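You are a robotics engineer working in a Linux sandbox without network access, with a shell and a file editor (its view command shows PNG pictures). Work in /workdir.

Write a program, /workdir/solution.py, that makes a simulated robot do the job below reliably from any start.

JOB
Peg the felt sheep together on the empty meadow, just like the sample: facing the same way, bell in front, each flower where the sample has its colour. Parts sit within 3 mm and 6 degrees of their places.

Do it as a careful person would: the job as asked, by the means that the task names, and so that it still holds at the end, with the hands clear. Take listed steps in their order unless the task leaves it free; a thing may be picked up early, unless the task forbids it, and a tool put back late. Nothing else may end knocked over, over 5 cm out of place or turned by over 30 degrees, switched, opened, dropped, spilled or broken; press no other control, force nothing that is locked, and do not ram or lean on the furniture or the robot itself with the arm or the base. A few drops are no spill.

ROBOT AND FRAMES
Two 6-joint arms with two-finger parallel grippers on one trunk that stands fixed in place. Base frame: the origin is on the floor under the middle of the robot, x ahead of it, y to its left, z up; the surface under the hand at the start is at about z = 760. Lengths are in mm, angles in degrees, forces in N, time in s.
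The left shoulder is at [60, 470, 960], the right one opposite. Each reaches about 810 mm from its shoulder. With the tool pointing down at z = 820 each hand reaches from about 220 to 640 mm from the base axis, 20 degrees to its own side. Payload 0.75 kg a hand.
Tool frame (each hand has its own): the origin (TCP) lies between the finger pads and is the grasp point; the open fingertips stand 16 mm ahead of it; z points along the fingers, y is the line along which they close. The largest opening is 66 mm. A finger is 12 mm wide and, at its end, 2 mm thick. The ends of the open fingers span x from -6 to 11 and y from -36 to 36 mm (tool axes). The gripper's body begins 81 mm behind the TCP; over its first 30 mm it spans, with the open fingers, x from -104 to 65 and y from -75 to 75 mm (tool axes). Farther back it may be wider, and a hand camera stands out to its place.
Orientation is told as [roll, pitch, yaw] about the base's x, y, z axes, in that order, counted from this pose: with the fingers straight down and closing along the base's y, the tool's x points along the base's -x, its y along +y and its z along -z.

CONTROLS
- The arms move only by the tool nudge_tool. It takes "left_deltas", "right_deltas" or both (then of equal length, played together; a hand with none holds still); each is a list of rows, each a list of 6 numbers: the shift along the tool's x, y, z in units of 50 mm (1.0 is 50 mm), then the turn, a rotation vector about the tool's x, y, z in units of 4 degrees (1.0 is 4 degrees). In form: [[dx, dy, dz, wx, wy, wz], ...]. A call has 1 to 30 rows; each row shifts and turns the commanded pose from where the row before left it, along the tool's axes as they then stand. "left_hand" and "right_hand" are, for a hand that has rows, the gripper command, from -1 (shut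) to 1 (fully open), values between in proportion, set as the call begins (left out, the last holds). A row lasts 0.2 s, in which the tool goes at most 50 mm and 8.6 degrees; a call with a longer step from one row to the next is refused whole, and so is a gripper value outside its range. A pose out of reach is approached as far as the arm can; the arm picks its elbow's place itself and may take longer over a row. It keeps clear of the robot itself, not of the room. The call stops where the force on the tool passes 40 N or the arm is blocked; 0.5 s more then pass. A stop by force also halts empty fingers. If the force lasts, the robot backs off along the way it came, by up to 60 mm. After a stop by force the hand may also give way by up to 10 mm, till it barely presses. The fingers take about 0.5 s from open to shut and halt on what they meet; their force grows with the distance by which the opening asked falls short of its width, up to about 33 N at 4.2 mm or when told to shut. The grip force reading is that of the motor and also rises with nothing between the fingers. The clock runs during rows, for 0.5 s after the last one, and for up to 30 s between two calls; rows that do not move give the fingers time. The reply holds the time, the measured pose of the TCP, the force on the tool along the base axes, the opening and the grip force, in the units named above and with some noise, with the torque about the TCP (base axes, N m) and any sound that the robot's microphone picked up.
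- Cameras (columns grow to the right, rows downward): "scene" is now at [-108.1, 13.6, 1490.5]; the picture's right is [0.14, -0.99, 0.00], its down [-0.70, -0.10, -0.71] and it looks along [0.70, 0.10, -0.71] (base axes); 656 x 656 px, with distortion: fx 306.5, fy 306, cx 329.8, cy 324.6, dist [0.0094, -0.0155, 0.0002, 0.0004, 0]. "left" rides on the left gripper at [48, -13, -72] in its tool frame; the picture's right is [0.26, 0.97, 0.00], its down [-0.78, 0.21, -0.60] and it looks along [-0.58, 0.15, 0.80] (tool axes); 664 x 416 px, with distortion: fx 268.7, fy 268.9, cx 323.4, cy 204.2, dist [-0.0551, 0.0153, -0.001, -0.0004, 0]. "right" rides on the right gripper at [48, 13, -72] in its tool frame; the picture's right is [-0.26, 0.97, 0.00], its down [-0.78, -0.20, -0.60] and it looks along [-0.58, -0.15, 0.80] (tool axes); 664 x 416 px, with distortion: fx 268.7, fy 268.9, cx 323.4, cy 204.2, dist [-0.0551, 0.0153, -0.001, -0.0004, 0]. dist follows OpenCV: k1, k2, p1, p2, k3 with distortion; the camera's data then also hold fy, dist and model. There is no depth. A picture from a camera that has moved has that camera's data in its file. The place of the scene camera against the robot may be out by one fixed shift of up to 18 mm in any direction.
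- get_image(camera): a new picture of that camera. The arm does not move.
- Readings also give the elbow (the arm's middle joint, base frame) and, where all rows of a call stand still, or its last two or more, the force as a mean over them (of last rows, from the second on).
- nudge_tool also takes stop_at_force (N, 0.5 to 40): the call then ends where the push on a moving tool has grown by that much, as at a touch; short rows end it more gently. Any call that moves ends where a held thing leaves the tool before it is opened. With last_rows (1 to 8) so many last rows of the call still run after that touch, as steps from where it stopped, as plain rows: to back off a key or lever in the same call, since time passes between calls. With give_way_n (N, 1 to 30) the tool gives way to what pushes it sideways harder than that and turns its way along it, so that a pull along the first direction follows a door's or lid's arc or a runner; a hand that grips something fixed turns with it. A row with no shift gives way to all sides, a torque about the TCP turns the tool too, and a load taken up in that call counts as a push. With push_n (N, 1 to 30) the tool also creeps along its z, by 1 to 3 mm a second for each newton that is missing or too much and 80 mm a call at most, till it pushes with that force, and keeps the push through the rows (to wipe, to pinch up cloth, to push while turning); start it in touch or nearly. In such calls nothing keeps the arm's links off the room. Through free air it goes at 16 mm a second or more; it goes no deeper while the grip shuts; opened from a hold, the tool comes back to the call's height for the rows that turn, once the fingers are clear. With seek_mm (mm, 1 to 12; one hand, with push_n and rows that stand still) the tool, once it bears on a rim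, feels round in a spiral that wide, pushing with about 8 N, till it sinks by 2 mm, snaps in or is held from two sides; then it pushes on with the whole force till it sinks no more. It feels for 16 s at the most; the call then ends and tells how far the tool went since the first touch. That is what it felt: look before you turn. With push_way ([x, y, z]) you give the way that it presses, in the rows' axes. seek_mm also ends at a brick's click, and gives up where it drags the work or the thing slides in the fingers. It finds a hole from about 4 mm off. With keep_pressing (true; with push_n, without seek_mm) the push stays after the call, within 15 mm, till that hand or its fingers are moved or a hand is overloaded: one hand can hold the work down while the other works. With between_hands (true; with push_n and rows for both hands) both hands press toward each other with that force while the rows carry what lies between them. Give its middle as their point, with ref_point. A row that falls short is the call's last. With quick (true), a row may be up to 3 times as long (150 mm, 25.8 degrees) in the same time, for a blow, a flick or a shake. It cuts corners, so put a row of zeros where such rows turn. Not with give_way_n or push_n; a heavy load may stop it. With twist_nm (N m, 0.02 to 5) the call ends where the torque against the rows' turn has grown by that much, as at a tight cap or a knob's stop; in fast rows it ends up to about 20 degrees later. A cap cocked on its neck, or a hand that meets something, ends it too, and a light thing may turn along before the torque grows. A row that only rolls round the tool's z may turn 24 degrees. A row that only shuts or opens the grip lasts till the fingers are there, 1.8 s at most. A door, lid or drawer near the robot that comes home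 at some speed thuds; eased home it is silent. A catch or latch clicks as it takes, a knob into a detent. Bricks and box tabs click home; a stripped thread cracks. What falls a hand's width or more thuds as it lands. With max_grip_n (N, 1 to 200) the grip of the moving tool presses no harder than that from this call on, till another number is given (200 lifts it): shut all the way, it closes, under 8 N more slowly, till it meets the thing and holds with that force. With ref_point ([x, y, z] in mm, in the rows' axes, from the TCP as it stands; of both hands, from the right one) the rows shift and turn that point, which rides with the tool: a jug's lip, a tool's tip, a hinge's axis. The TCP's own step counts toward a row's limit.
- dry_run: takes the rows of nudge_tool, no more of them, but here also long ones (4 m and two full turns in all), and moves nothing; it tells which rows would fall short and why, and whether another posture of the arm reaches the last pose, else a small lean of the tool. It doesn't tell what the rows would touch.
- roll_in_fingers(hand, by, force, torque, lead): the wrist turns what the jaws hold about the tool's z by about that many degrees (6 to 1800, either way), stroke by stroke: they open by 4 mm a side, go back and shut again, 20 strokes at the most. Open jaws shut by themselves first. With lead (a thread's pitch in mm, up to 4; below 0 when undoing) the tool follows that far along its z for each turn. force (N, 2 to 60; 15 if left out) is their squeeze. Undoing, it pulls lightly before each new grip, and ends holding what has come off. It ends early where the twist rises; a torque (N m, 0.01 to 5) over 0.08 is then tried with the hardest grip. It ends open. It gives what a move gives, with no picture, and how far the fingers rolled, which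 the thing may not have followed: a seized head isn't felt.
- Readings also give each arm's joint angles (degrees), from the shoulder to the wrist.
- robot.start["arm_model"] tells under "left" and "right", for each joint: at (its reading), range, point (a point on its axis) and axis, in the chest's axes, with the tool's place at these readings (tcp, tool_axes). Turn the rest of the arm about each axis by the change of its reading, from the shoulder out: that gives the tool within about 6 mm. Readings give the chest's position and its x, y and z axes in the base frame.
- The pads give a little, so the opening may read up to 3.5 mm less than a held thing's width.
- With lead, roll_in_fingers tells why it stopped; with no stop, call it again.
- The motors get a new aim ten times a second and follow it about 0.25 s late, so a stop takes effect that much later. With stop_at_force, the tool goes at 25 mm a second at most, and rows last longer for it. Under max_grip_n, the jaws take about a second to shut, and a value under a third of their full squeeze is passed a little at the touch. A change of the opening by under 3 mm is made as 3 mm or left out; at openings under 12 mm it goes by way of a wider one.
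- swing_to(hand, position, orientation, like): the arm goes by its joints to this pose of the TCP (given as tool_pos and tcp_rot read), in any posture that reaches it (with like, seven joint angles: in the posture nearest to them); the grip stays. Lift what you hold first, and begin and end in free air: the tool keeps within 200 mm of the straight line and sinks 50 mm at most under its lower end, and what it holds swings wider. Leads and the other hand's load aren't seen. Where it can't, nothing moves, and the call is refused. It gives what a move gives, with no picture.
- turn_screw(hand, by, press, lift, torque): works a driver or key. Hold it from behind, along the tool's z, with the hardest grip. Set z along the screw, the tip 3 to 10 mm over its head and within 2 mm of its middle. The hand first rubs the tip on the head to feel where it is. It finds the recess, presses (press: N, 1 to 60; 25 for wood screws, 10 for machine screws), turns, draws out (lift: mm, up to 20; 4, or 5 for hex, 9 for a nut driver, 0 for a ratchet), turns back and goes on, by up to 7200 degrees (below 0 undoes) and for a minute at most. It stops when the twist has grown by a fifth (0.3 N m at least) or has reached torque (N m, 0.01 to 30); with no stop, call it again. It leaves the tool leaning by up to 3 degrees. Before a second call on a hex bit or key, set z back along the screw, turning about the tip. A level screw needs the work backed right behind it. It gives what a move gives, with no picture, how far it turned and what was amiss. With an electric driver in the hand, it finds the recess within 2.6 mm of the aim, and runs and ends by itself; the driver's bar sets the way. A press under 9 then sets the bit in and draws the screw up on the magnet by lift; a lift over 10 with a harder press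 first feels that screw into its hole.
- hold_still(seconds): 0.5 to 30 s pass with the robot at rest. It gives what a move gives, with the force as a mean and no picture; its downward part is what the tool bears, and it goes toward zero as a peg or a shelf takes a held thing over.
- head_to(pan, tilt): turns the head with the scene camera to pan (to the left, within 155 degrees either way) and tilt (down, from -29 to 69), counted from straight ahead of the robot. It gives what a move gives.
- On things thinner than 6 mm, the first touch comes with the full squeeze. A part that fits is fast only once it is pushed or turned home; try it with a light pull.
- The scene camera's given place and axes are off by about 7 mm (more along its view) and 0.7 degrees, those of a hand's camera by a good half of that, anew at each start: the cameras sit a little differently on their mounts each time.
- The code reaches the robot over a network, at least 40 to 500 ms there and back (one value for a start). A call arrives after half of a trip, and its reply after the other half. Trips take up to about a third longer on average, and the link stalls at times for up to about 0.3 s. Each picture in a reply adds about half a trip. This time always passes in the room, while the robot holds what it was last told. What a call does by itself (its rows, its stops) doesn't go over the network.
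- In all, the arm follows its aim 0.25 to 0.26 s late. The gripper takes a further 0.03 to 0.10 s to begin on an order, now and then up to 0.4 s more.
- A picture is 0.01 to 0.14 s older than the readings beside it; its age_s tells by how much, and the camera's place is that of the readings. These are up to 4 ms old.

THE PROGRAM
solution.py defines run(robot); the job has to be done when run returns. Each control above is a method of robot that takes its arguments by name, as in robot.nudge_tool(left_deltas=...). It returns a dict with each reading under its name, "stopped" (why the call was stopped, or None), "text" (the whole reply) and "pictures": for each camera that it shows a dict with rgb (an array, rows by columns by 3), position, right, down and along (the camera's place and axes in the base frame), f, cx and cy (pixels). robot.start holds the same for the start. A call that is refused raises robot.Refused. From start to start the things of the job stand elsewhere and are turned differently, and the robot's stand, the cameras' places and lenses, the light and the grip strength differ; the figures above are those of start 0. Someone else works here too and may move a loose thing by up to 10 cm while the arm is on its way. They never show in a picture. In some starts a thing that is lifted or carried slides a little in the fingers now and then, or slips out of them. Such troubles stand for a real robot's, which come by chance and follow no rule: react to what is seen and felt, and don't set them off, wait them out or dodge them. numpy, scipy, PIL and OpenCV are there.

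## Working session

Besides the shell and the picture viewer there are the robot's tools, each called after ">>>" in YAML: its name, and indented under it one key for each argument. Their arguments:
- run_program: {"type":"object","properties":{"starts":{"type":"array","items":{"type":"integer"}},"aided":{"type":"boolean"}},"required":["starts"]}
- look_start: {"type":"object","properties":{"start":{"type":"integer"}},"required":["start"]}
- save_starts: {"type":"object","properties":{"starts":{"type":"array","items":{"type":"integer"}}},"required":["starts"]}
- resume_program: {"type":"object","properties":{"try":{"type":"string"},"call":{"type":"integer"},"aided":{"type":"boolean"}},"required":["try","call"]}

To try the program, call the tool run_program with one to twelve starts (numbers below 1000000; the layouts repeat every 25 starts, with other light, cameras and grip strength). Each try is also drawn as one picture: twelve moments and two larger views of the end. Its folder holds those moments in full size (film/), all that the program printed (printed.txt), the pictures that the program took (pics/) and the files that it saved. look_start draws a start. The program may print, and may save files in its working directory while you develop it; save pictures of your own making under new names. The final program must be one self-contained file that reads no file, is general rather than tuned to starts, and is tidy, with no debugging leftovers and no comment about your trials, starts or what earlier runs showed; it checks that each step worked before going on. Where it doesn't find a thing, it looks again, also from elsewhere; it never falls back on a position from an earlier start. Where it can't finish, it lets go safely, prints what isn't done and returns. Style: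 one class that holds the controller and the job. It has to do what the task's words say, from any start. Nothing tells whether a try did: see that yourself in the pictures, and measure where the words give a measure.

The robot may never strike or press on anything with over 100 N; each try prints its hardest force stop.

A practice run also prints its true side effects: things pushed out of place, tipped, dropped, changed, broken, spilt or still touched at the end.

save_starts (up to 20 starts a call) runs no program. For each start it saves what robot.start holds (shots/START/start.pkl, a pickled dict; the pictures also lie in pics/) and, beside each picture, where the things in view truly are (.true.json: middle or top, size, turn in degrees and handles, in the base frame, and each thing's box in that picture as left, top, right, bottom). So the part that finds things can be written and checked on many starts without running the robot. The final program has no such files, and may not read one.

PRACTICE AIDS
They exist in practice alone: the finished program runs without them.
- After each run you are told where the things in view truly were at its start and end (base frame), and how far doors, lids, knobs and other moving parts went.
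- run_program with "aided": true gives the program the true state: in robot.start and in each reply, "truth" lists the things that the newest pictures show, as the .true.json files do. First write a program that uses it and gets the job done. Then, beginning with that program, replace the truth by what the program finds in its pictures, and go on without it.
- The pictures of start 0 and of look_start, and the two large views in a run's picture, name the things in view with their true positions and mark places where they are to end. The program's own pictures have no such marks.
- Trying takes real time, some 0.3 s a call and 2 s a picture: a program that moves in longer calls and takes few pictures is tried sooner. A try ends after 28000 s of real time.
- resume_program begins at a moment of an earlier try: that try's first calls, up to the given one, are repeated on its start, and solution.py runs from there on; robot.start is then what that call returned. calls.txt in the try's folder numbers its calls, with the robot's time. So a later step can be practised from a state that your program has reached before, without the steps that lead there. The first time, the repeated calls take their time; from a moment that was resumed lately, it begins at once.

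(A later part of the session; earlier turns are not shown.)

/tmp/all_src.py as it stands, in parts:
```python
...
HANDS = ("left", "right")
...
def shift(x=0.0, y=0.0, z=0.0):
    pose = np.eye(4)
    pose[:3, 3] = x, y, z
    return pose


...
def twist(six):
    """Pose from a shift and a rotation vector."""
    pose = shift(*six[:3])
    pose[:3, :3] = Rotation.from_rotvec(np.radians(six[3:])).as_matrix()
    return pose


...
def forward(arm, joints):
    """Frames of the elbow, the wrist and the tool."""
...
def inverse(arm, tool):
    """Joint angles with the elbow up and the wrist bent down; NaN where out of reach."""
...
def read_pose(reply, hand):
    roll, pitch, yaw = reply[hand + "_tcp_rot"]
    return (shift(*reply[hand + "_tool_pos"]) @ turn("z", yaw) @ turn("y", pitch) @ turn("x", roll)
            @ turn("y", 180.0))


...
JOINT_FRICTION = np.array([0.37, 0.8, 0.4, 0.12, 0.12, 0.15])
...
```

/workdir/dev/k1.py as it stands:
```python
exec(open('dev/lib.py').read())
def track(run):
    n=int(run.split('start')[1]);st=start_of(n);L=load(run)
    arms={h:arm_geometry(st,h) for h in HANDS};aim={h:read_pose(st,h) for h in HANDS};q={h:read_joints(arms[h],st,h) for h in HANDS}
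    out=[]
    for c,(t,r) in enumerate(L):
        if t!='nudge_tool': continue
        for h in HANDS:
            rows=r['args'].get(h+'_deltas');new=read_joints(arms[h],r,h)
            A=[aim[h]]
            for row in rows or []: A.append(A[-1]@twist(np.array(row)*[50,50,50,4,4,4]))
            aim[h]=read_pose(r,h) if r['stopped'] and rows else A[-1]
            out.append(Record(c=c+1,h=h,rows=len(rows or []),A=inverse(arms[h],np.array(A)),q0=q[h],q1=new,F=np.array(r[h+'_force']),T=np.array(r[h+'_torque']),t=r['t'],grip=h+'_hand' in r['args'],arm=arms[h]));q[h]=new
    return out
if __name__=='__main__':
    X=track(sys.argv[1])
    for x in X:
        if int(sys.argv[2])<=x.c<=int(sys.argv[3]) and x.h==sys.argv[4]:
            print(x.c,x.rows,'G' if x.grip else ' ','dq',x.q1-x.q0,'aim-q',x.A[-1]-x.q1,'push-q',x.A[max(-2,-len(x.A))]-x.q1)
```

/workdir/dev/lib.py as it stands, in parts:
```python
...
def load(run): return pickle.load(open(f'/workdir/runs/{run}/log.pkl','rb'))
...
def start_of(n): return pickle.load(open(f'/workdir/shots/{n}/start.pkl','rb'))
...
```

```bash
cd /workdir; for n in 0 4 11 2 5 6; do echo == $n; grep -E "RESULT|squeeze|TROUB|^      \[|Error" runs/017_start$n/notes.txt | sed 's/RESULT //; s/, /,/g' | cut -c1-200; done
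```

```text
== 0
squeeze 15
pink peck4 2 in t 15 lean 26 w 11.5 turn -0.0 base 0.7 [([-0.6,0.2,-1.3],0.5),([-0.9,-0.9,-4.6],-0.4)]
pink circle 1 in t 8 lean 27 w 11.5 turn -0.0 base 0.9 [([0.2,1.4,-3.4],-0.5)]
pink peck7 1 in t 5 lean 26 w 11.5 turn -0.2 base 0.3 [([-0.4,-0.1,-8.5],-0.5)]
pink wide 1 in t 8 lean 26 w 11.5 turn 0.2 base 1.7 [([-1.0,-0.6,-9.3],-1.0)]
pink peck4 1 in t 8 lean 26 w 11.5 turn -0.2 base 0.6 [([-1.4,-1.0,-6.0],-0.2)]
pink circle 1 in t 8 lean 27 w 11.5 turn 0.0 base 0.3 [([-0.3,-0.5,-3.6],-0.9)]
pink peck7 2 in t 8 lean 26 w 11.5 turn -0.2 base 0.2 [([2.5,1.2,-0.4],2.4),([-1.1,-0.9,-4.1],-0.4)]
pink wide 1 in t 8 lean 27 w 11.5 turn -0.1 base 0.3 [([-0.9,-2.5,-9.6],-1.1)]
pink peck4 5 out t 31 lean 27 w 11.5 turn -0.1 base 0.4 [([0.3,0.3,-0.4],0.1),([0.8,0.4,-0.9],-0.1),([-0.7,-0.5,-0.2],0.1),([0.4,0.1,-0.8],0.3),([0.1,-0.4,-0.4],0.0)]
pink circle 1 in t 7 lean 27 w 11.5 turn -0.9 base 1.0 [([0.9,0.3,-4.3],0.0)]
pink peck7 1 in t 5 lean 26 w 11.5 turn -0.0 base 0.9 [([-0.5,0.3,-9.6],-0.8)]
pink wide 1 in t 8 lean 26 w 11.5 turn 0.1 base 0.6 [([-0.5,-1.2,-7.8],-0.9)]
leg peck4 3 in t 13 lean 26 w 9.6 turn 0.3 base 0.5 [([-0.5,0.1,-2.2],-0.6),([1.4,1.7,-0.7],1.8),([0.8,0.9,-2.4],-0.5)]
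leg circle 1 in t 8 lean 26 w 9.6 turn 0.1 base 3.0 [([-2.4,-2.0,-12.9],-1.6)]
leg peck7 3 in t 12 lean 27 w 9.6 turn -0.0 base 0.7 [([3.1,2.4,0.6],6.0),([0.9,1.3,-1.4],0.5),([0.5,-0.2,-6.8],-1.4)]
leg wide 1 in t 8 lean 26 w 9.6 turn -0.2 base 1.4 [([0.4,-0.4,-11.1],-1.6)]
leg peck4 3 in t 17 lean 26 w 9.6 turn 0.1 base 0.7 [([0.6,0.9,-1.0],1.1),([1.4,1.4,-1.4],2.0),([-0.8,-0.8,-5.6],-0.4)]
leg circle 1 in t 8 lean 26 w 9.6 turn -0.1 base 0.8 [([0.3,0.4,-6.1],-0.7)]
leg peck7 1 in t 5 lean 26 w 9.6 turn 0.2 base 0.5 [([1.0,0.9,-5.5],-1.6)]
leg wide 1 in t 8 lean 26 w 9.6 turn 0.1 base 1.6 [([-0.1,-0.7,-7.1],-1.3)]
leg peck4 3 in t 18 lean 27 w 9.6 turn -0.2 base 1.2 [([0.0,0.3,0.4],0.4),([2.0,0.5,0.3],0.4),([0.9,0.8,-2.7],-0.4)]
leg circle 1 in t 8 lean 26 w 9.6 turn -0.1 base 2.3 [([-0.1,-1.9,-4.6],0.3)]
leg peck7 2 in t 9 lean 27 w 9.6 turn 0.1 base 0.6 [([1.5,0.9,-0.9],0.2),([0.5,1.1,-4.6],0.1)]
leg wide 1 in t 8 lean 26 w 9.6 turn -0.3 base 2.3 [([-0.7,-1.9,-10.5],0.0)]
      ['the right tool went since the first touch: [-2.0,-2.5,-13.9]','stopped in row 3 (right hand): it sank and bears again,or is held from two sides; the commanded pose is now the measured one'] st
leg seek 1 in t 8 lean 27 w 9.6 turn -0.0 base 1.2 [([0.5,0.1,-13.8],0.3)]
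      ['the right tool went since the first touch: [0.1,-0.9,-13.2]','stopped in row 3 (right hand): it sank and bears again,or is held from two sides; the commanded pose is now the measured one'] sto
leg seek 1 in t 8 lean 27 w 9.6 turn -0.0 base 2.6 [([2.1,1.6,-12.7],-0.3)]
== 4
squeeze 15
pink peck4 1 in t 6 lean 24 w 11.7 turn -0.1 base 1.4 [([-0.2,0.3,-4.2],-0.6)]
pink circle 1 in t 7 lean 24 w 11.7 turn -0.1 base 0.5 [([-0.4,0.2,-7.2],-0.8)]
pink peck7 3 in t 12 lean 23 w 11.6 turn -0.2 base 1.7 [([1.4,-2.7,-0.3],5.6),([2.0,-2.3,0.4],0.3),([-1.2,-0.2,-6.4],-0.8)]
pink wide 5 out t 38 lean 24 w 11.6 turn 6.7 base 4.5 [([2.4,-3.2,-0.5],3.2),([1.8,-4.1,-0.8],1.4),([0.8,-1.2,-0.9],0.3),([2.5,-5.0,-1.3],2.8),([2.3,-2.5,-1.7],2.0)]
TROUBLE the left arm cannot reach
pink peck4 1 in t 6 lean 10 w 11.7 turn 0.2 base 0.2 [([0.8,-1.0,-3.3],0.6)]
pink circle 1 in t 7 lean 11 w 11.7 turn 0.2 base 1.2 [([-0.3,0.1,-5.4],0.1)]
pink peck7 1 in t 4 lean 10 w 11.8 turn -0.1 base 0.8 [([1.1,-1.6,-5.7],0.5)]
pink wide 1 in t 8 lean 10 w 11.7 turn -0.1 base 2.3 [([0.8,0.3,-6.8],-0.2)]
pink peck4 1 in t 7 lean 11 w 11.6 turn 0.2 base 0.1 [([0.8,-1.2,-2.9],-0.5)]
pink circle 1 in t 7 lean 11 w 11.6 turn 0.1 base 1.2 [([0.1,0.9,-5.9],-0.8)]
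pink peck7 1 in t 4 lean 10 w 11.6 turn 0.4 base 0.1 [([0.0,0.2,-6.7],-0.5)]
pink wide 1 in t 8 lean 10 w 11.6 turn 0.1 base 1.1 [([-0.6,1.0,-7.2],-0.1)]
pink peck4 1 in t 6 lean 11 w 11.6 turn 0.1 base 0.2 [([-0.0,0.9,-3.2],-0.1)]
pink circle 1 in t 7 lean 10 w 11.6 turn -0.0 base 1.8 [([0.3,-0.4,-6.6],-1.1)]
pink peck7 1 in t 4 lean 11 w 11.6 turn -0.0 base 0.3 [([-0.2,-0.2,-7.0],-0.3)]
pink wide 1 in t 8 lean 11 w 11.6 turn 1.3 base 0.8 [([-0.5,0.8,-7.5],-1.1)]
== 11
squeeze 15
pink peck4 5 in t 30 lean 26 w 11.6 turn 0.3 base 0.0 [([0.6,-1.6,-0.2],1.0),([0.9,-1.3,-0.3],1.2),([0.4,-0.6,-0.6],0.5),([1.6,-1.6,-0.2],1.7),([-0.9,0.4,-3.5],-0.5)]
pink circle 1 in t 8 lean 27 w 11.6 turn -0.5 base 0.4 [([0.2,0.5,-6.2],-0.4)]
pink peck7 4 in t 17 lean 27 w 11.6 turn 0.8 base 0.2 [([2.4,-2.6,-0.4],2.7),([0.4,-1.3,-0.8],-0.4),([2.1,-1.3,0.4],0.8),([-0.3,0.8,-6.8],0.4)]
pink wide 1 in t 9 lean 25 w 11.6 turn 0.7 base 1.1 [([0.5,-0.1,-10.2],-1.3)]
pink peck4 4 in t 21 lean 26 w 11.6 turn 0.2 base 1.0 [([0.6,-1.1,-0.1],-0.5),([0.2,-1.4,0.5],0.4),([0.8,-1.0,-0.5],0.2),([-1.3,-0.3,-4.8],0.2)]
pink circle 3 in t 21 lean 26 w 11.6 turn -1.0 base 1.5 [([3.6,-3.4,-0.3],1.4),([1.4,-0.6,-1.0],-0.9),([0.0,-0.4,-4.9],0.4)]
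pink peck7 1 in t 5 lean 25 w 11.6 turn 1.4 base 1.0 [([0.6,-0.6,-6.1],-0.4)]
pink wide 1 in t 9 lean 25 w 11.6 turn 1.1 base 1.8 [([1.7,0.2,-10.1],0.1)]
pink peck4 5 out t 33 lean 24 w 11.6 turn 1.9 base 2.9 [([1.7,-0.8,0.0],3.5),([1.6,-0.7,0.2],1.8),([-0.6,1.2,2.6],-0.4),([0.1,-0.0,0.3],0.1),([-0.7,0.1,-0.1],0.4)]
pink circle 1 in t 8 lean 27 w 11.6 turn -1.1 base 4.3 [([-3.2,1.9,-8.4],-0.6)]
pink peck7 1 in t 5 lean 28 w 11.6 turn 0.7 base 0.8 [([-0.9,0.4,-4.0],-0.5)]
pink wide 1 in t 8 lean 27 w 11.6 turn 0.1 base 1.6 [([-1.0,0.3,-6.8],-0.6)]
leg peck4 2 in t 13 lean 28 w 9.8 turn 0.1 base 1.5 [([1.2,-1.8,-1.5],2.2),([0.5,-1.0,-4.5],-0.8)]
leg circle 1 in t 8 lean 28 w 9.8 turn 0.3 base 1.9 [([-2.8,1.4,-12.1],-0.9)]
leg peck7 5 in t 21 lean 28 w 9.8 turn -0.3 base 0.1 [([1.8,-1.5,-1.9],1.0),([2.1,-1.9,2.8],-0.3),([3.3,-1.5,-1.5],3.6),([0.7,0.1,-2.1],-0.5),([0.0,0.6,-5.0],-0.6)]
leg wide 1 in t 9 lean 29 w 9.8 turn -0.4 base 0.9 [([0.4,0.0,-6.3],-0.1)]
leg peck4 1 in t 5 lean 27 w 9.8 turn -0.4 base 0.8 [([-0.8,0.7,-2.6],-0.1)]
leg circle 1 in t 8 lean 27 w 9.8 turn -0.0 base 2.3 [([-0.1,2.2,-5.1],-0.7)]
leg peck7 2 in t 9 lean 28 w 9.8 turn -0.0 base 0.3 [([3.2,-0.9,0.1],1.8),([0.5,0.4,-5.7],0.2)]
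leg wide 1 in t 9 lean 28 w 9.8 turn -0.1 base 1.5 [([-1.1,1.4,-8.1],0.0)]
leg peck4 1 in t 5 lean 28 w 9.8 turn 0.2 base 0.7 [([-1.1,0.3,-4.9],-0.3)]
leg circle 1 in t 8 lean 28 w 9.8 turn -0.3 base 0.3 [([-0.2,0.9,-7.9],-1.3)]
leg peck7 1 in t 5 lean 28 w 9.8 turn 0.1 base 0.8 [([0.1,-0.3,-6.5],0.0)]
leg wide 1 in t 9 lean 29 w 9.8 turn 0.4 base 0.5 [([0.2,0.0,-9.9],-0.4)]
      ['the left tool went since the first touch: [4.2,-1.6,0.0]'] None
leg seek 1 out t 21 lean 31 w 9.8 turn 0.3 base 1.8 [([8.9,-5.7,-0.5],7.2)]
      ['the left tool went since the first touch: [0.0,-0.2,-12.5]','stopped in row 3 (left hand): it sank and bears again,or is held from two sides; the commanded pose is now the measured one'] stopp
leg seek 1 in t 7 lean 29 w 9.8 turn 0.4 base 0.6 [([0.7,0.0,-13.9],2.9)]
== 2
squeeze 6
pink peck4 5 out t 28 lean 30 w 15.9 turn 2.6 base 2.5 [([0.8,1.2,-0.1],0.6),([0.6,0.6,-2.1],-0.4),([1.3,0.9,1.7],0.9),([0.9,0.8,0.4],0.5),([1.9,1.0,0.3],-0.2)]
pink circle 1 in t 8 lean 27 w 15.9 turn 1.0 base 0.9 [([-1.8,-0.6,-9.1],-0.8)]
pink peck7 1 in t 5 lean 25 w 15.9 turn -0.6 base 0.2 [([0.0,0.2,-9.4],-0.9)]
pink wide 1 in t 9 lean 25 w 15.9 turn 0.6 base 1.2 [([0.0,-0.8,-9.3],-1.3)]
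pink peck4 2 in t 16 lean 22 w 15.9 turn -1.3 base 3.3 [([3.8,2.7,1.5],3.7),([-0.9,-0.7,-4.2],-1.1)]
pink circle 1 in t 8 lean 26 w 15.9 turn 0.6 base 1.9 [([-0.9,-0.9,-6.6],-1.4)]
pink peck7 1 in t 5 lean 23 w 15.9 turn 0.8 base 0.9 [([-1.0,-0.9,-8.2],-0.3)]
pink wide 1 in t 9 lean 21 w 15.9 turn 1.3 base 4.6 [([-3.2,0.8,-13.9],-0.4)]
pink peck4 2 in t 16 lean 21 w 15.9 turn 0.7 base 0.3 [([-0.1,-0.1,0.3],0.0),([0.2,-0.6,-3.1],-0.1)]
pink circle 1 in t 8 lean 19 w 15.9 turn 0.8 base 2.3 [([-1.7,-1.7,-9.1],-1.5)]
pink peck7 5 in t 22 lean 17 w 15.9 turn 0.5 base 2.0 [([2.6,2.8,5.5],0.3),([8.3,6.9,40.0],5.0),([6.1,4.9,24.6],3.8),([1.4,1.0,2.5],2.8),([-0.6,-1.5,-9.3],0.9)]
pink wide 1 in t 9 lean 17 w 15.9 turn 0.1 base 1.7 [([-0.8,-0.9,-14.0],0.0)]
leg peck4 5 out t 35 lean 29 w 9.6 turn -0.1 base 0.9 [([1.2,1.2,0.5],1.6),([1.3,0.8,0.2],1.5),([0.7,1.2,0.4],0.7),([1.2,1.5,0.4],0.4),([1.4,1.5,0.3],0.9)]
leg circle 1 in t 8 lean 29 w 9.6 turn -0.2 base 1.3 [([0.5,0.1,-4.5],0.2)]
leg peck7 2 in t 10 lean 29 w 9.6 turn -0.2 base 1.1 [([2.1,1.8,-0.7],1.0),([0.3,0.4,-5.2],-0.4)]
leg wide 2 in t 17 lean 28 w 9.6 turn -0.1 base 1.1 [([4.0,3.5,1.2],2.9),([0.3,0.4,-8.4],-0.8)]
leg peck4 5 out t 32 lean 28 w 9.6 turn -0.1 base 1.1 [([1.1,1.5,0.6],0.7),([-0.0,-0.2,0.5],1.2),([-0.7,0.5,0.7],-0.5),([1.8,1.6,0.8],-0.1),([0.5,0.4,0.1],-0.2)]
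leg circle 1 in t 8 lean 27 w 9.6 turn 0.4 base 1.3 [([-0.1,0.2,-4.8],-1.2)]
leg peck7 1 in t 5 lean 28 w 9.6 turn 0.2 base 0.1 [([-0.1,1.4,-5.4],-0.3)]
leg wide 1 in t 9 lean 27 w 9.6 turn 0.7 base 3.1 [([-0.1,-0.7,-7.3],0.7)]
leg peck4 5 out t 26 lean 28 w 9.6 turn -0.3 base 3.1 [([-0.5,0.8,0.1],-0.3),([-1.5,0.1,-0.5],-0.2),([-1.3,-0.0,-0.4],0.2),([-1.0,1.1,-0.5],0.5),([1.5,1.1,1.7],0.1)]
leg circle 1 in t 8 lean 26 w 9.6 turn -0.1 base 2.3 [([-1.3,-0.4,-6.7],-1.6)]
leg peck7 1 in t 5 lean 27 w 9.6 turn -0.4 base 0.8 [([-0.5,1.1,-5.4],0.4)]
leg wide 1 in t 9 lean 27 w 9.6 turn -0.3 base 0.8 [([0.1,0.4,-8.2],-0.9)]
      ['the right tool went since the first touch: [-3.0,-0.6,-9.4]','stopped in row 3 (right hand): it sank and bears again,or is held from two sides; the commanded pose is now the measured one'] sto
leg seek 1 in t 11 lean 29 w 9.6 turn -0.0 base 0.6 [([0.6,1.3,-9.2],1.4)]
      ['the right tool went since the first touch: [-2.8,1.0,-9.3]','stopped in row 3 (right hand): it sank and bears again,or is held from two sides; the commanded pose is now the measured one'] stop
leg seek 1 in t 11 lean 29 w 9.6 turn -0.5 base 3.7 [([0.8,3.8,-9.3],0.8)]
== 5
squeeze 6
pink peck4 1 in t 4 lean 5 w 15.6 turn 0.2 base 0.2 [([0.1,-0.2,-4.4],-0.2)]
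pink circle 1 in t 7 lean 6 w 15.6 turn -0.0 base 1.1 [([-0.6,-0.6,-5.8],-1.0)]
pink peck7 1 in t 4 lean 7 w 15.6 turn 0.2 base 0.3 [([-0.2,-0.7,-6.1],-0.1)]
pink wide 1 in t 8 lean 7 w 15.6 turn 0.3 base 0.5 [([-0.5,-0.2,-7.6],0.2)]
pink peck4 2 in t 9 lean 7 w 15.6 turn -0.2 base 0.2 [([0.9,0.1,0.4],0.6),([-0.2,-0.2,-2.9],-0.1)]
pink circle 1 in t 7 lean 6 w 15.6 turn 0.3 base 0.6 [([-0.6,-0.1,-4.8],-0.7)]
pink peck7 1 in t 4 lean 6 w 15.6 turn 0.3 base 0.3 [([0.2,-0.3,-6.3],-0.7)]
pink wide 1 in t 8 lean 7 w 15.6 turn 1.0 base 0.9 [([-1.1,-1.2,-10.2],-0.3)]
pink peck4 1 in t 7 lean 7 w 15.6 turn 0.1 base 0.2 [([0.3,-0.1,-3.2],0.2)]
pink circle 1 in t 7 lean 6 w 15.6 turn 0.5 base 0.5 [([0.2,-0.5,-7.4],-0.7)]
pink peck7 1 in t 4 lean 7 w 15.6 turn -0.3 base 0.2 [([0.5,-0.0,-7.4],0.0)]
pink wide 1 in t 8 lean 5 w 15.6 turn 2.6 base 1.9 [([0.2,-0.6,-6.2],-0.7)]
leg peck4 5 in t 28 lean 4 w 9.6 turn 0.2 base 0.3 [([0.8,1.9,-1.3],2.7),([0.8,1.2,-1.5],2.2),([0.7,1.7,-1.4],3.3),([1.0,0.5,-1.2],4.5),([1.2,0.1,-1.2],-0.2)]
leg circle 5 out t 33 lean 5 w 9.6 turn -1.0 base 5.6 [([1.2,1.3,-1.7],3.4),([0.9,0.6,-1.4],-0.3),([1.5,1.4,-1.6],3.0),([1.9,1.4,-1.6],2.2),([2.0,2.6,-1.4],0.0)]
leg peck7 1 in t 4 lean 3 w 9.6 turn 0.5 base 0.7 [([-0.7,-0.1,-7.5],-0.3)]
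leg wide 1 in t 8 lean 1 w 9.6 turn 1.4 base 2.9 [([-1.2,-2.6,-11.5],-1.8)]
leg peck4 1 in t 6 lean 1 w 9.6 turn -1.3 base 0.1 [([0.0,-1.7,-3.9],0.0)]
leg circle 1 in t 7 lean 2 w 9.6 turn 0.4 base 1.0 [([0.2,-0.9,-6.7],-0.3)]
leg peck7 1 in t 4 lean 2 w 9.6 turn 0.1 base 0.8 [([-0.1,0.5,-3.0],-0.4)]
leg wide 1 in t 8 lean 2 w 9.6 turn 1.5 base 1.6 [([-0.7,-2.2,-9.6],-0.6)]
leg peck4 5 out t 34 lean 1 w 9.6 turn 0.1 base 0.7 [([0.4,-0.0,-1.1],-0.1),([-0.4,-0.8,-1.1],-1.1),([1.1,1.0,-0.1],-0.4),([0.4,-0.4,-2.1],0.0),([1.0,0.7,1.6],0.4)]
leg circle 1 in t 7 lean 2 w 9.6 turn 0.9 base 2.3 [([-1.7,-2.3,-7.2],-0.7)]
leg peck7 1 in t 4 lean 1 w 9.6 turn 0.6 base 0.2 [([1.3,0.9,-3.0],5.8)]
leg wide 1 in t 8 lean 2 w 9.6 turn 0.7 base 0.9 [([-0.6,-0.8,-7.6],0.2)]
      ['the right tool went since the first touch: [0.4,-3.0,-14.1]','stopped in row 3 (right hand): it sank and bears again,or is held from two sides; the commanded pose is now the measured one'] sto
leg seek 1 in t 15 lean 1 w 9.6 turn 1.0 base 5.1 [([4.2,2.1,-15.8],2.0)]
      ['the right tool went since the first touch: [2.0,1.6,-0.5]'] None
leg seek 1 in t 20 lean 4 w 9.6 turn -1.3 base 8.2 [([6.0,6.6,-1.2],6.0)]
== 6
squeeze 6
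pink peck4 1 in t 6 lean 37 w 15.8 turn 0.0 base 0.2 [([-0.1,0.1,-4.5],-0.5)]
pink circle 1 in t 8 lean 37 w 15.8 turn 0.2 base 1.5 [([-0.9,-1.0,-2.9],-0.5)]
pink peck7 5 out t 21 lean 37 w 15.8 turn -1.0 base 0.2 [([2.2,-1.2,-0.0],2.8),([1.3,-1.5,-0.3],2.5),([0.8,-1.3,0.1],0.4),([0.6,-1.1,0.2],-0.7),([1.7,-2.3,-0.2],2.3)]
pink wide 1 out t 9 lean 39 w 15.8 turn 3.6 base 0.7 [([3.5,-1.3,-2.7],1.5)]
pink peck4 2 in t 12 lean 28 w 15.8 turn -0.5 base 0.6 [([1.6,-0.1,-1.1],1.9),([-1.2,1.8,-7.8],-0.2)]
pink circle 1 in t 8 lean 30 w 15.8 turn -0.1 base 2.3 [([-0.2,0.5,-5.0],-0.2)]
pink peck7 1 in t 5 lean 28 w 15.8 turn -0.6 base 0.8 [([-0.7,2.4,-11.1],-0.2)]
pink wide 1 in t 9 lean 29 w 15.5 turn 1.8 base 3.6 [([-2.9,0.2,-8.4],-0.9)]
pink peck4 1 out t 8 lean 24 w 15.5 turn -1.2 base 0.7 [([1.1,-0.8,-5.8],1.0)]
pink circle 2 in t 14 lean 27 w 15.5 turn -0.2 base 2.9 [([0.8,-1.5,-0.6],0.6),([-0.4,1.3,-5.4],-0.6)]
pink peck7 1 in t 5 lean 30 w 15.5 turn -0.4 base 0.3 [([0.8,0.5,-3.1],-0.1)]
pink wide 1 out t 9 lean 31 w 15.5 turn 4.7 base 0.5 [([2.4,1.8,-4.6],1.2)]
leg peck4 5 in t 27 lean 32 w 9.6 turn 0.0 base 0.4 [([1.0,1.3,-0.9],0.0),([1.2,1.1,0.1],0.3),([1.0,1.1,3.2],-0.1),([2.3,2.5,3.4],0.6),([-0.3,0.0,-6.5],0.0)]
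leg circle 1 in t 8 lean 33 w 9.6 turn -0.5 base 0.5 [([-1.5,-0.9,-5.4],-1.0)]
leg peck7 2 in t 9 lean 34 w 9.6 turn -0.3 base 1.4 [([0.3,-0.0,-1.9],-0.1),([0.5,1.1,-3.2],0.7)]
leg wide 1 in t 9 lean 32 w 9.6 turn 0.2 base 1.3 [([-1.3,-1.2,-13.0],-0.2)]
leg peck4 2 in t 15 lean 33 w 9.6 turn 0.1 base 0.8 [([0.8,0.7,1.1],0.5),([0.7,0.9,-5.9],0.4)]
leg circle 1 in t 8 lean 33 w 9.6 turn 0.1 base 1.8 [([-0.0,-1.4,-7.8],-0.7)]
leg peck7 1 in t 5 lean 33 w 9.6 turn -0.4 base 0.8 [([0.1,0.2,-3.6],1.2)]
leg wide 1 in t 9 lean 33 w 9.6 turn -0.2 base 2.0 [([-1.7,-0.9,-10.8],-0.7)]
leg peck4 2 in t 15 lean 32 w 9.6 turn -0.3 base 0.2 [([1.7,0.8,1.6],0.0),([-0.9,-0.3,-6.6],-0.6)]
leg circle 1 in t 8 lean 32 w 9.6 turn 0.1 base 1.2 [([0.7,-0.9,-2.7],-0.3)]
leg peck7 1 in t 5 lean 33 w 9.6 turn -0.0 base 0.1 [([0.2,0.1,-6.4],-0.6)]
leg wide 1 in t 9 lean 33 w 9.6 turn -0.1 base 0.6 [([-1.3,-0.7,-10.0],-0.8)]
      ['the right tool went since the first touch: [-3.4,-4.1,-14.0]','stopped in row 3 (right hand): it sank and bears again,or is held from two sides; the commanded pose is now the measured one'] st
leg seek 1 in t 12 lean 35 w 9.6 turn 0.6 base 1.4 [([2.1,0.5,-12.7],1.4)]
      ['the right tool went since the first touch: [1.0,0.7,-13.3]','stopped in row 3 (right hand): it sank and bears again,or is held from two sides; the commanded pose is now the measured one'] stop
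leg seek 1 in t 9 lean 34 w 9.6 turn 0.2 base 5.8 [([4.8,4.0,-12.0],1.8)]
```

```bash
cd /workdir; grep -n -B3 "pink peck7 5" runs/017_start2/notes.txt | cut -c1-160; OMP_NUM_THREADS=1 python3 - <<'E'
import sys;sys.argv=['x'];__name__='m'
exec(open('dev/k1.py').read())
X=[x for x in track('017_start2') if x.h=='right' and x.rows]
L=load('017_start2')
for x in X:
    if 165<=x.c<=186: print(x.c,x.rows,'q',x.q1,'aim-q',x.A[-1]-x.q1,'max',np.nanmax(x.A,0)[1].round(2),np.nanmin(x.A,0)[2].round(2),[l for l in L[x.c-1][1]['text'].split('\n') if not l.startswith(('left_','right_','chest','head','t:')) and 'allow' not in l])
print(X[0].arm.range.T)
X=[x for x in track('015_start5') if x.h=='right' and x.rows];L=load('015_start5')
for x in X:
    if 191<=x.c<=197: print(x.c,x.rows,'q',x.q1,'aim-q',x.A[-1]-x.q1,[l for l in L[x.c-1][1]['text'].split('\n') if not l.startswith(('left_','right_','chest','head','t:')) and 'allow' not in l])
E
```

```text
41-RESULT pink circle 1 in t 8 lean 19 w 15.9 turn 0.8 base 2.3 [([-1.7, -1.7, -9.1], -1.5)]
42-[t324 c158]   meas m 0.82 n 148 seat [ 1.1  0.9  0.  -0.1 -0.  -0.3] hand [ 0.1  0.1  0.1 -0.   0.4 -0.6] rel [ 0.6 -0.6 -0.5 -0.  -0.5 60.8]
43-[t346 c170]   meas m 0.81 n 123 seat [-1.5 -1.3 -0.6  0.  -0.   0.7] hand [-0.3 -0.1 -0.4 -0.2 -0.2  0.6] rel [-0.6  0.5 -8.2 -0.5 -0.7 59.7]
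44:RESULT pink peck7 5 in t 22 lean 17 w 15.9 turn 0.5 base 2.0 [([2.6, 2.8, 5.5], 0.3), ([8.3, 6.9, 40.0], 5.0), ([6.1, 4.9, 24.6], 3.8), ([1.4, 1.0, 2.5], 2.8
165 5 q [42.29 67.22 17.28  2.8  73.25 -9.19] aim-q [-0.19  0.58  4.72 -0.07 -2.42 -0.16] max 71.69 15.77 []
166 8 q [42.3  68.1  21.57  2.8  70.76 -9.2 ] aim-q [-0.21  1.87 -0.86 -0.04  0.4  -0.16] max 70.78 20.72 []
167 5 q [42.29 68.38 22.48  3.02 70.47 -9.29] aim-q [-0.19 -1.34  2.54 -0.24 -1.29 -0.08] max 69.98 20.72 []
168 8 q [42.3  68.37 23.11  2.7  69.75 -9.19] aim-q [-0.19 -1.07  2.17  0.05 -1.57 -0.24] max 68.1 25.01 []
171 8 q [42.3  67.97 22.16  2.6  71.06 -9.19] aim-q [-0.2  -0.93  1.87 -0.06 -1.08 -0.03] max 67.3 23.63 []
172 6 q [42.21 65.69 29.38  2.82 66.28 -9.69] aim-q [-0.14 -1.89  1.11 -0.02 -0.33 -0.09] max 67.04 24.03 []
175 5 q [42.23 63.85 30.33  3.22 67.16 -9.69] aim-q [-0.17 -1.25  1.37 -0.19 -0.95 -0.11] max 63.8 30.49 []
176 27 q [42.21 65.08 30.68  3.11 65.68 -9.7 ] aim-q [-0.15 -1.99  1.33 -0.12 -0.64 -0.1 ] max 63.99 31.7 []
179 8 q [42.24 64.99 30.47  2.91 65.86 -9.69] aim-q [-0.2  -1.3   1.89 -0.11 -1.35 -0.12] max 64.49 32.01 []
180 3 q [42.24 65.02 30.51  2.61 65.59 -9.69] aim-q [-0.2  -1.33  1.84  0.18 -1.08 -0.12] max 63.69 32.35 []
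181 8 q [42.27 64.44 28.98  2.49 67.85 -9.7 ] aim-q [-0.17 -1.54  1.89 -0.02 -1.45  0.03] max 63.69 30.47 []
182 8 q [42.15 60.93 31.2   2.6  69.38 -9.7 ] aim-q [-0.12 -1.21  0.36 -0.23 -0.34 -0.05] max 62.9 30.87 []
183 3 q [42.18 60.87 30.97  2.41 69.72 -9.68] aim-q [-0.15 -1.15  0.6  -0.04 -0.68 -0.07] max 59.72 31.57 []
184 30 q [ 51.18  47.14  43.11  -6.99  60.49 -95.28] aim-q [ 0.06 -1.93  1.23  0.02 -0.7  -0.45] max 59.72 31.57 []
185 23 q [  56.54   50.52   50.83  -12.38   54.72 -147.29] aim-q [-0.37 -0.49  0.17  0.08 -0.28  0.21] max 50.83 44.33 []
[[-175. -104.    2. -175. -105. -175.]
 [ 175.   70.  178.  175.  126.  175.]]
191 3 q [ 85.68  41.42  76.49 -24.7   84.58 -71.4 ] aim-q [-0.5   1.01  0.62  0.75 -0.32 -0.14] []
192 10 q [ 85.66  41.42  76.66 -24.71  84.25 -71.41] aim-q [-1.23  3.05  4.21  0.3  -7.17  2.96] ["right hand out of reach, approached as far as the arm can: row 1 (row 1: the arm would meet the robot's body; short by 11.0 mm and 1.0 degrees)"]
194 14 q [ 85.11  41.36  77.69 -24.79  84.56 -70.89] aim-q [ -0.91   3.72   5.26   0.27 -10.13   4.35] ["right hand out of reach, approached as far as the arm can: row 8 (row 8: the arm would meet the robot's body; short by 5.0 mm and 0.0 degrees)"]
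195 6 q [ 85.09  41.35  77.78 -24.8   84.46 -70.88] aim-q [-0.91  7.45  1.4   0.85 -5.26  1.08] ["right hand out of reach, approached as far as the arm can: row 1 (row 1: the arm would meet the robot's body; short by 15.0 mm and 6.0 degrees)"]
196 3 q [ 85.09  41.36  77.81 -24.89  84.47 -70.7 ] aim-q [-0.91  7.44  1.37  0.95 -5.27  0.89] []
197 3 q [ 85.08  41.36  77.83 -24.69  84.69 -70.69] aim-q [-0.9   7.44  1.35  0.74 -5.49  0.89] []
```

```bash
cd /workdir; cat > dev/k2.py <<'E'
import sys;sys.argv=['x'];__name__='m'
exec(open('dev/k1.py').read())
def grav(arm,q):
    """lever-type gravity terms: torque on each joint from unit masses at elbow, wrist, tool"""
    P=[np.array([f[:3,3] for f in forward(arm,q+d)]) for d in np.r_[np.zeros((1,6)),0.01*np.eye(6)]]
    return np.array([(p-P[0])[:,2]/0.01*57.3/1000 for p in P[1:]])  # 6 x 3
for run in ('015_start0','015_start2','015_start6','017_start11','017_start4'):
    XX=track(run);L=load(run)
    for h in HANDS:
        stop=min([c+1 for c,(t,r) in enumerate(L) if r.get('stopped') or 'out of reach' in r.get('text','')]+[9999])
        X=[x for x in XX if x.h==h and x.rows and not x.grip and x.c<stop and np.abs(x.q1-x.q0).max()>3 and np.abs(x.A[-2]-x.A[-3]).max()<1e-6 and np.isfinite(x.A).all()]
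        if len(X)<15: continue
        arm=X[0].arm;A=forward(arm,np.array([x.A[-1] for x in X]))[2];Q=np.array([x.q1 for x in X]);G=np.array([grav(arm,q) for q in Q])
        W=np.array([(x.A[-2]-x.A[-1]) for x in X])/JOINT_FRICTION
        c0=read_pose(start_of(int(run.split('start')[1])),h)[:3,3]
        def res(p):
            a=inverse(arm,shift(*c0)@twist(p[:6])@shift(*-c0)@A)
            sag=np.zeros_like(Q);sag[:,1]=G[:,1]@p[6:9];sag[:,2]=G[:,2,1:]@p[9:11];sag[:,3]=G[:,3,2]*p[11];sag[:,4]=G[:,4,2]*p[12]
            return np.nan_to_num(a-Q-sag+W*p[13:19])
        s=least_squares(lambda p:res(p).ravel(),np.zeros(19),loss='soft_l1',f_scale=.2)
        r=res(s.x);r0=np.array([x.A[-1]-x.q1 for x in X])
        print(run,h,len(X),'raw sd',r0.std(0),'fit sd',r.std(0),'\n    T',s.x[:6],'g',s.x[6:13],'fr',s.x[13:], 'rot0',start_of(int(run.split('start')[1]))[h+'_tcp_rot'])
E
OMP_NUM_THREADS=1 python3 dev/k2.py; python3 - <<'E'
import pickle,glob,collections,re
C=collections.Counter()
for f in glob.glob('/workdir/runs/01[57]_*/log.pkl'):
    for t,r in pickle.load(open(f,'rb')):
        if t=='nudge_tool':
            for l in r['text'].split('\n'):
                if not l.startswith(('left_','right_','chest','head','t:')) and 'allow' not in l: C[re.sub(r'[-\d.]+','#',l)[:150]]+=1
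for k,v in C.most_common(): print(v,k)
E
```

```text
015_start0 left 114 raw sd [0.27 1.14 1.75 0.35 0.99 0.64] fit sd [0.17 0.56 0.92 0.25 0.61 0.35] 
    T [ 1.22 -0.2  10.81 -0.95 -0.51 -0.04] g [ 1.73 -3.17  4.22  3.74 -1.36  2.66  1.65] fr [ 0.05  0.12  0.08  0.   -0.03 -0.03] rot0 [1.1, 0.7, -0.1]
015_start0 right 122 raw sd [0.38 0.58 1.   0.67 0.64 0.81] fit sd [0.22 0.41 0.53 0.3  0.36 0.38] 
    T [ 2.95  0.25  8.47  0.73 -0.68  0.38] g [ 0.31 -1.15  2.86  1.77  0.42  2.35 -1.68] fr [ 0.06  0.15  0.07  0.04  0.03 -0.1 ] rot0 [-0.7, 0.9, 0.3]
015_start2 left 60 raw sd [0.23 0.79 0.94 0.54 0.61 0.61] fit sd [0.1  0.33 0.41 0.24 0.31 0.28] 
    T [-0.03 -0.33  8.69 -1.13 -0.75  0.04] g [ 3.58 -0.48  1.26  3.38 -1.03  4.38  1.3 ] fr [ 0.1  -0.01  0.03  0.05  0.11 -0.09] rot0 [1.1, 0.7, -0.2]
015_start2 right 74 raw sd [0.22 0.58 0.66 0.3  0.55 0.33] fit sd [0.13 0.32 0.41 0.22 0.37 0.27] 
    T [-1.19  0.45  5.25  0.91 -0.9   0.08] g [ 2.03 -0.4   1.44  0.2   1.4   3.03  2.59] fr [ 0.14  0.05 -0.02  0.04  0.02 -0.05] rot0 [-0.9, 0.8, 0.1]
015_start6 left 73 raw sd [0.44 0.81 1.25 0.54 0.79 0.71] fit sd [0.32 0.48 0.66 0.21 0.41 0.3 ] 
    T [ 0.14  0.32 10.44 -1.26 -0.66 -0.19] g [ 0.62 -0.26  2.31  2.07 -0.56  2.04  1.81] fr [ 0.07  0.12  0.18  0.    0.08 -0.09] rot0 [1.1, 0.6, -0.2]
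015_start6 right 65 raw sd [0.24 0.8  1.05 0.37 0.62 0.36] fit sd [0.19 0.34 0.52 0.18 0.35 0.24] 
    T [ 0.15  3.07 10.17  0.9  -1.1  -0.01] g [ 2.36 -1.98  2.76  2.42  0.07  1.71  1.76] fr [ 0.11  0.04  0.12 -0.03  0.06 -0.04] rot0 [-0.9, 0.9, 0.2]
017_start11 left 25 raw sd [0.25 0.64 0.77 0.29 0.5  0.25] fit sd [0.1  0.39 0.49 0.2  0.39 0.18] 
    T [-1.04  0.95 10.09 -1.09 -0.84 -0.16] g [ 2.77  1.57  0.43  3.16 -1.62  6.26  0.77] fr [ 0.13 -0.13 -0.    0.05  0.08  0.02] rot0 [1.0, 0.7, -0.2]
54 stops so far: #
30 left hand out of reach, approached as far as the arm can: row # (row #: the arm would meet the robot's body; short by # mm and # degrees)
17 left hand out of reach, approached as far as the arm can: row # (row #: joint # at its end (# is at the shoulder); short by # mm and # degrees)
13 right hand out of reach, approached as far as the arm can: row # (row #: the arm would meet the robot's body; short by # mm and # degrees)
8 the right tool went since the first touch: [#, #, #]
7 stops so far: #, the hardest at # N
7 stopped in row # (right hand): it sank and bears again, or is held from two sides; the commanded pose is now the measured one
5 left hand out of reach, approached as far as the arm can: row # (row #: the arm is stretched; short by # mm and # degrees)
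2 stopped in row # (left hand): the force on the tool passed its limit at # N (the readings are from after the stop); the commanded pose is now the meas
2 the left tool went since the first touch: [#, #, #]
1 stopped in row # (left hand): it sank and bears again, or is held from two sides; the commanded pose is now the measured one
1 stopped in row # (left hand): the arm was blocked (arm near the robot's body); the commanded pose is now the measured one
1 left hand out of reach, approached as far as the arm can: row # (row #: joint #, # at its end (# is at the shoulder); short by # mm and # degrees)
```

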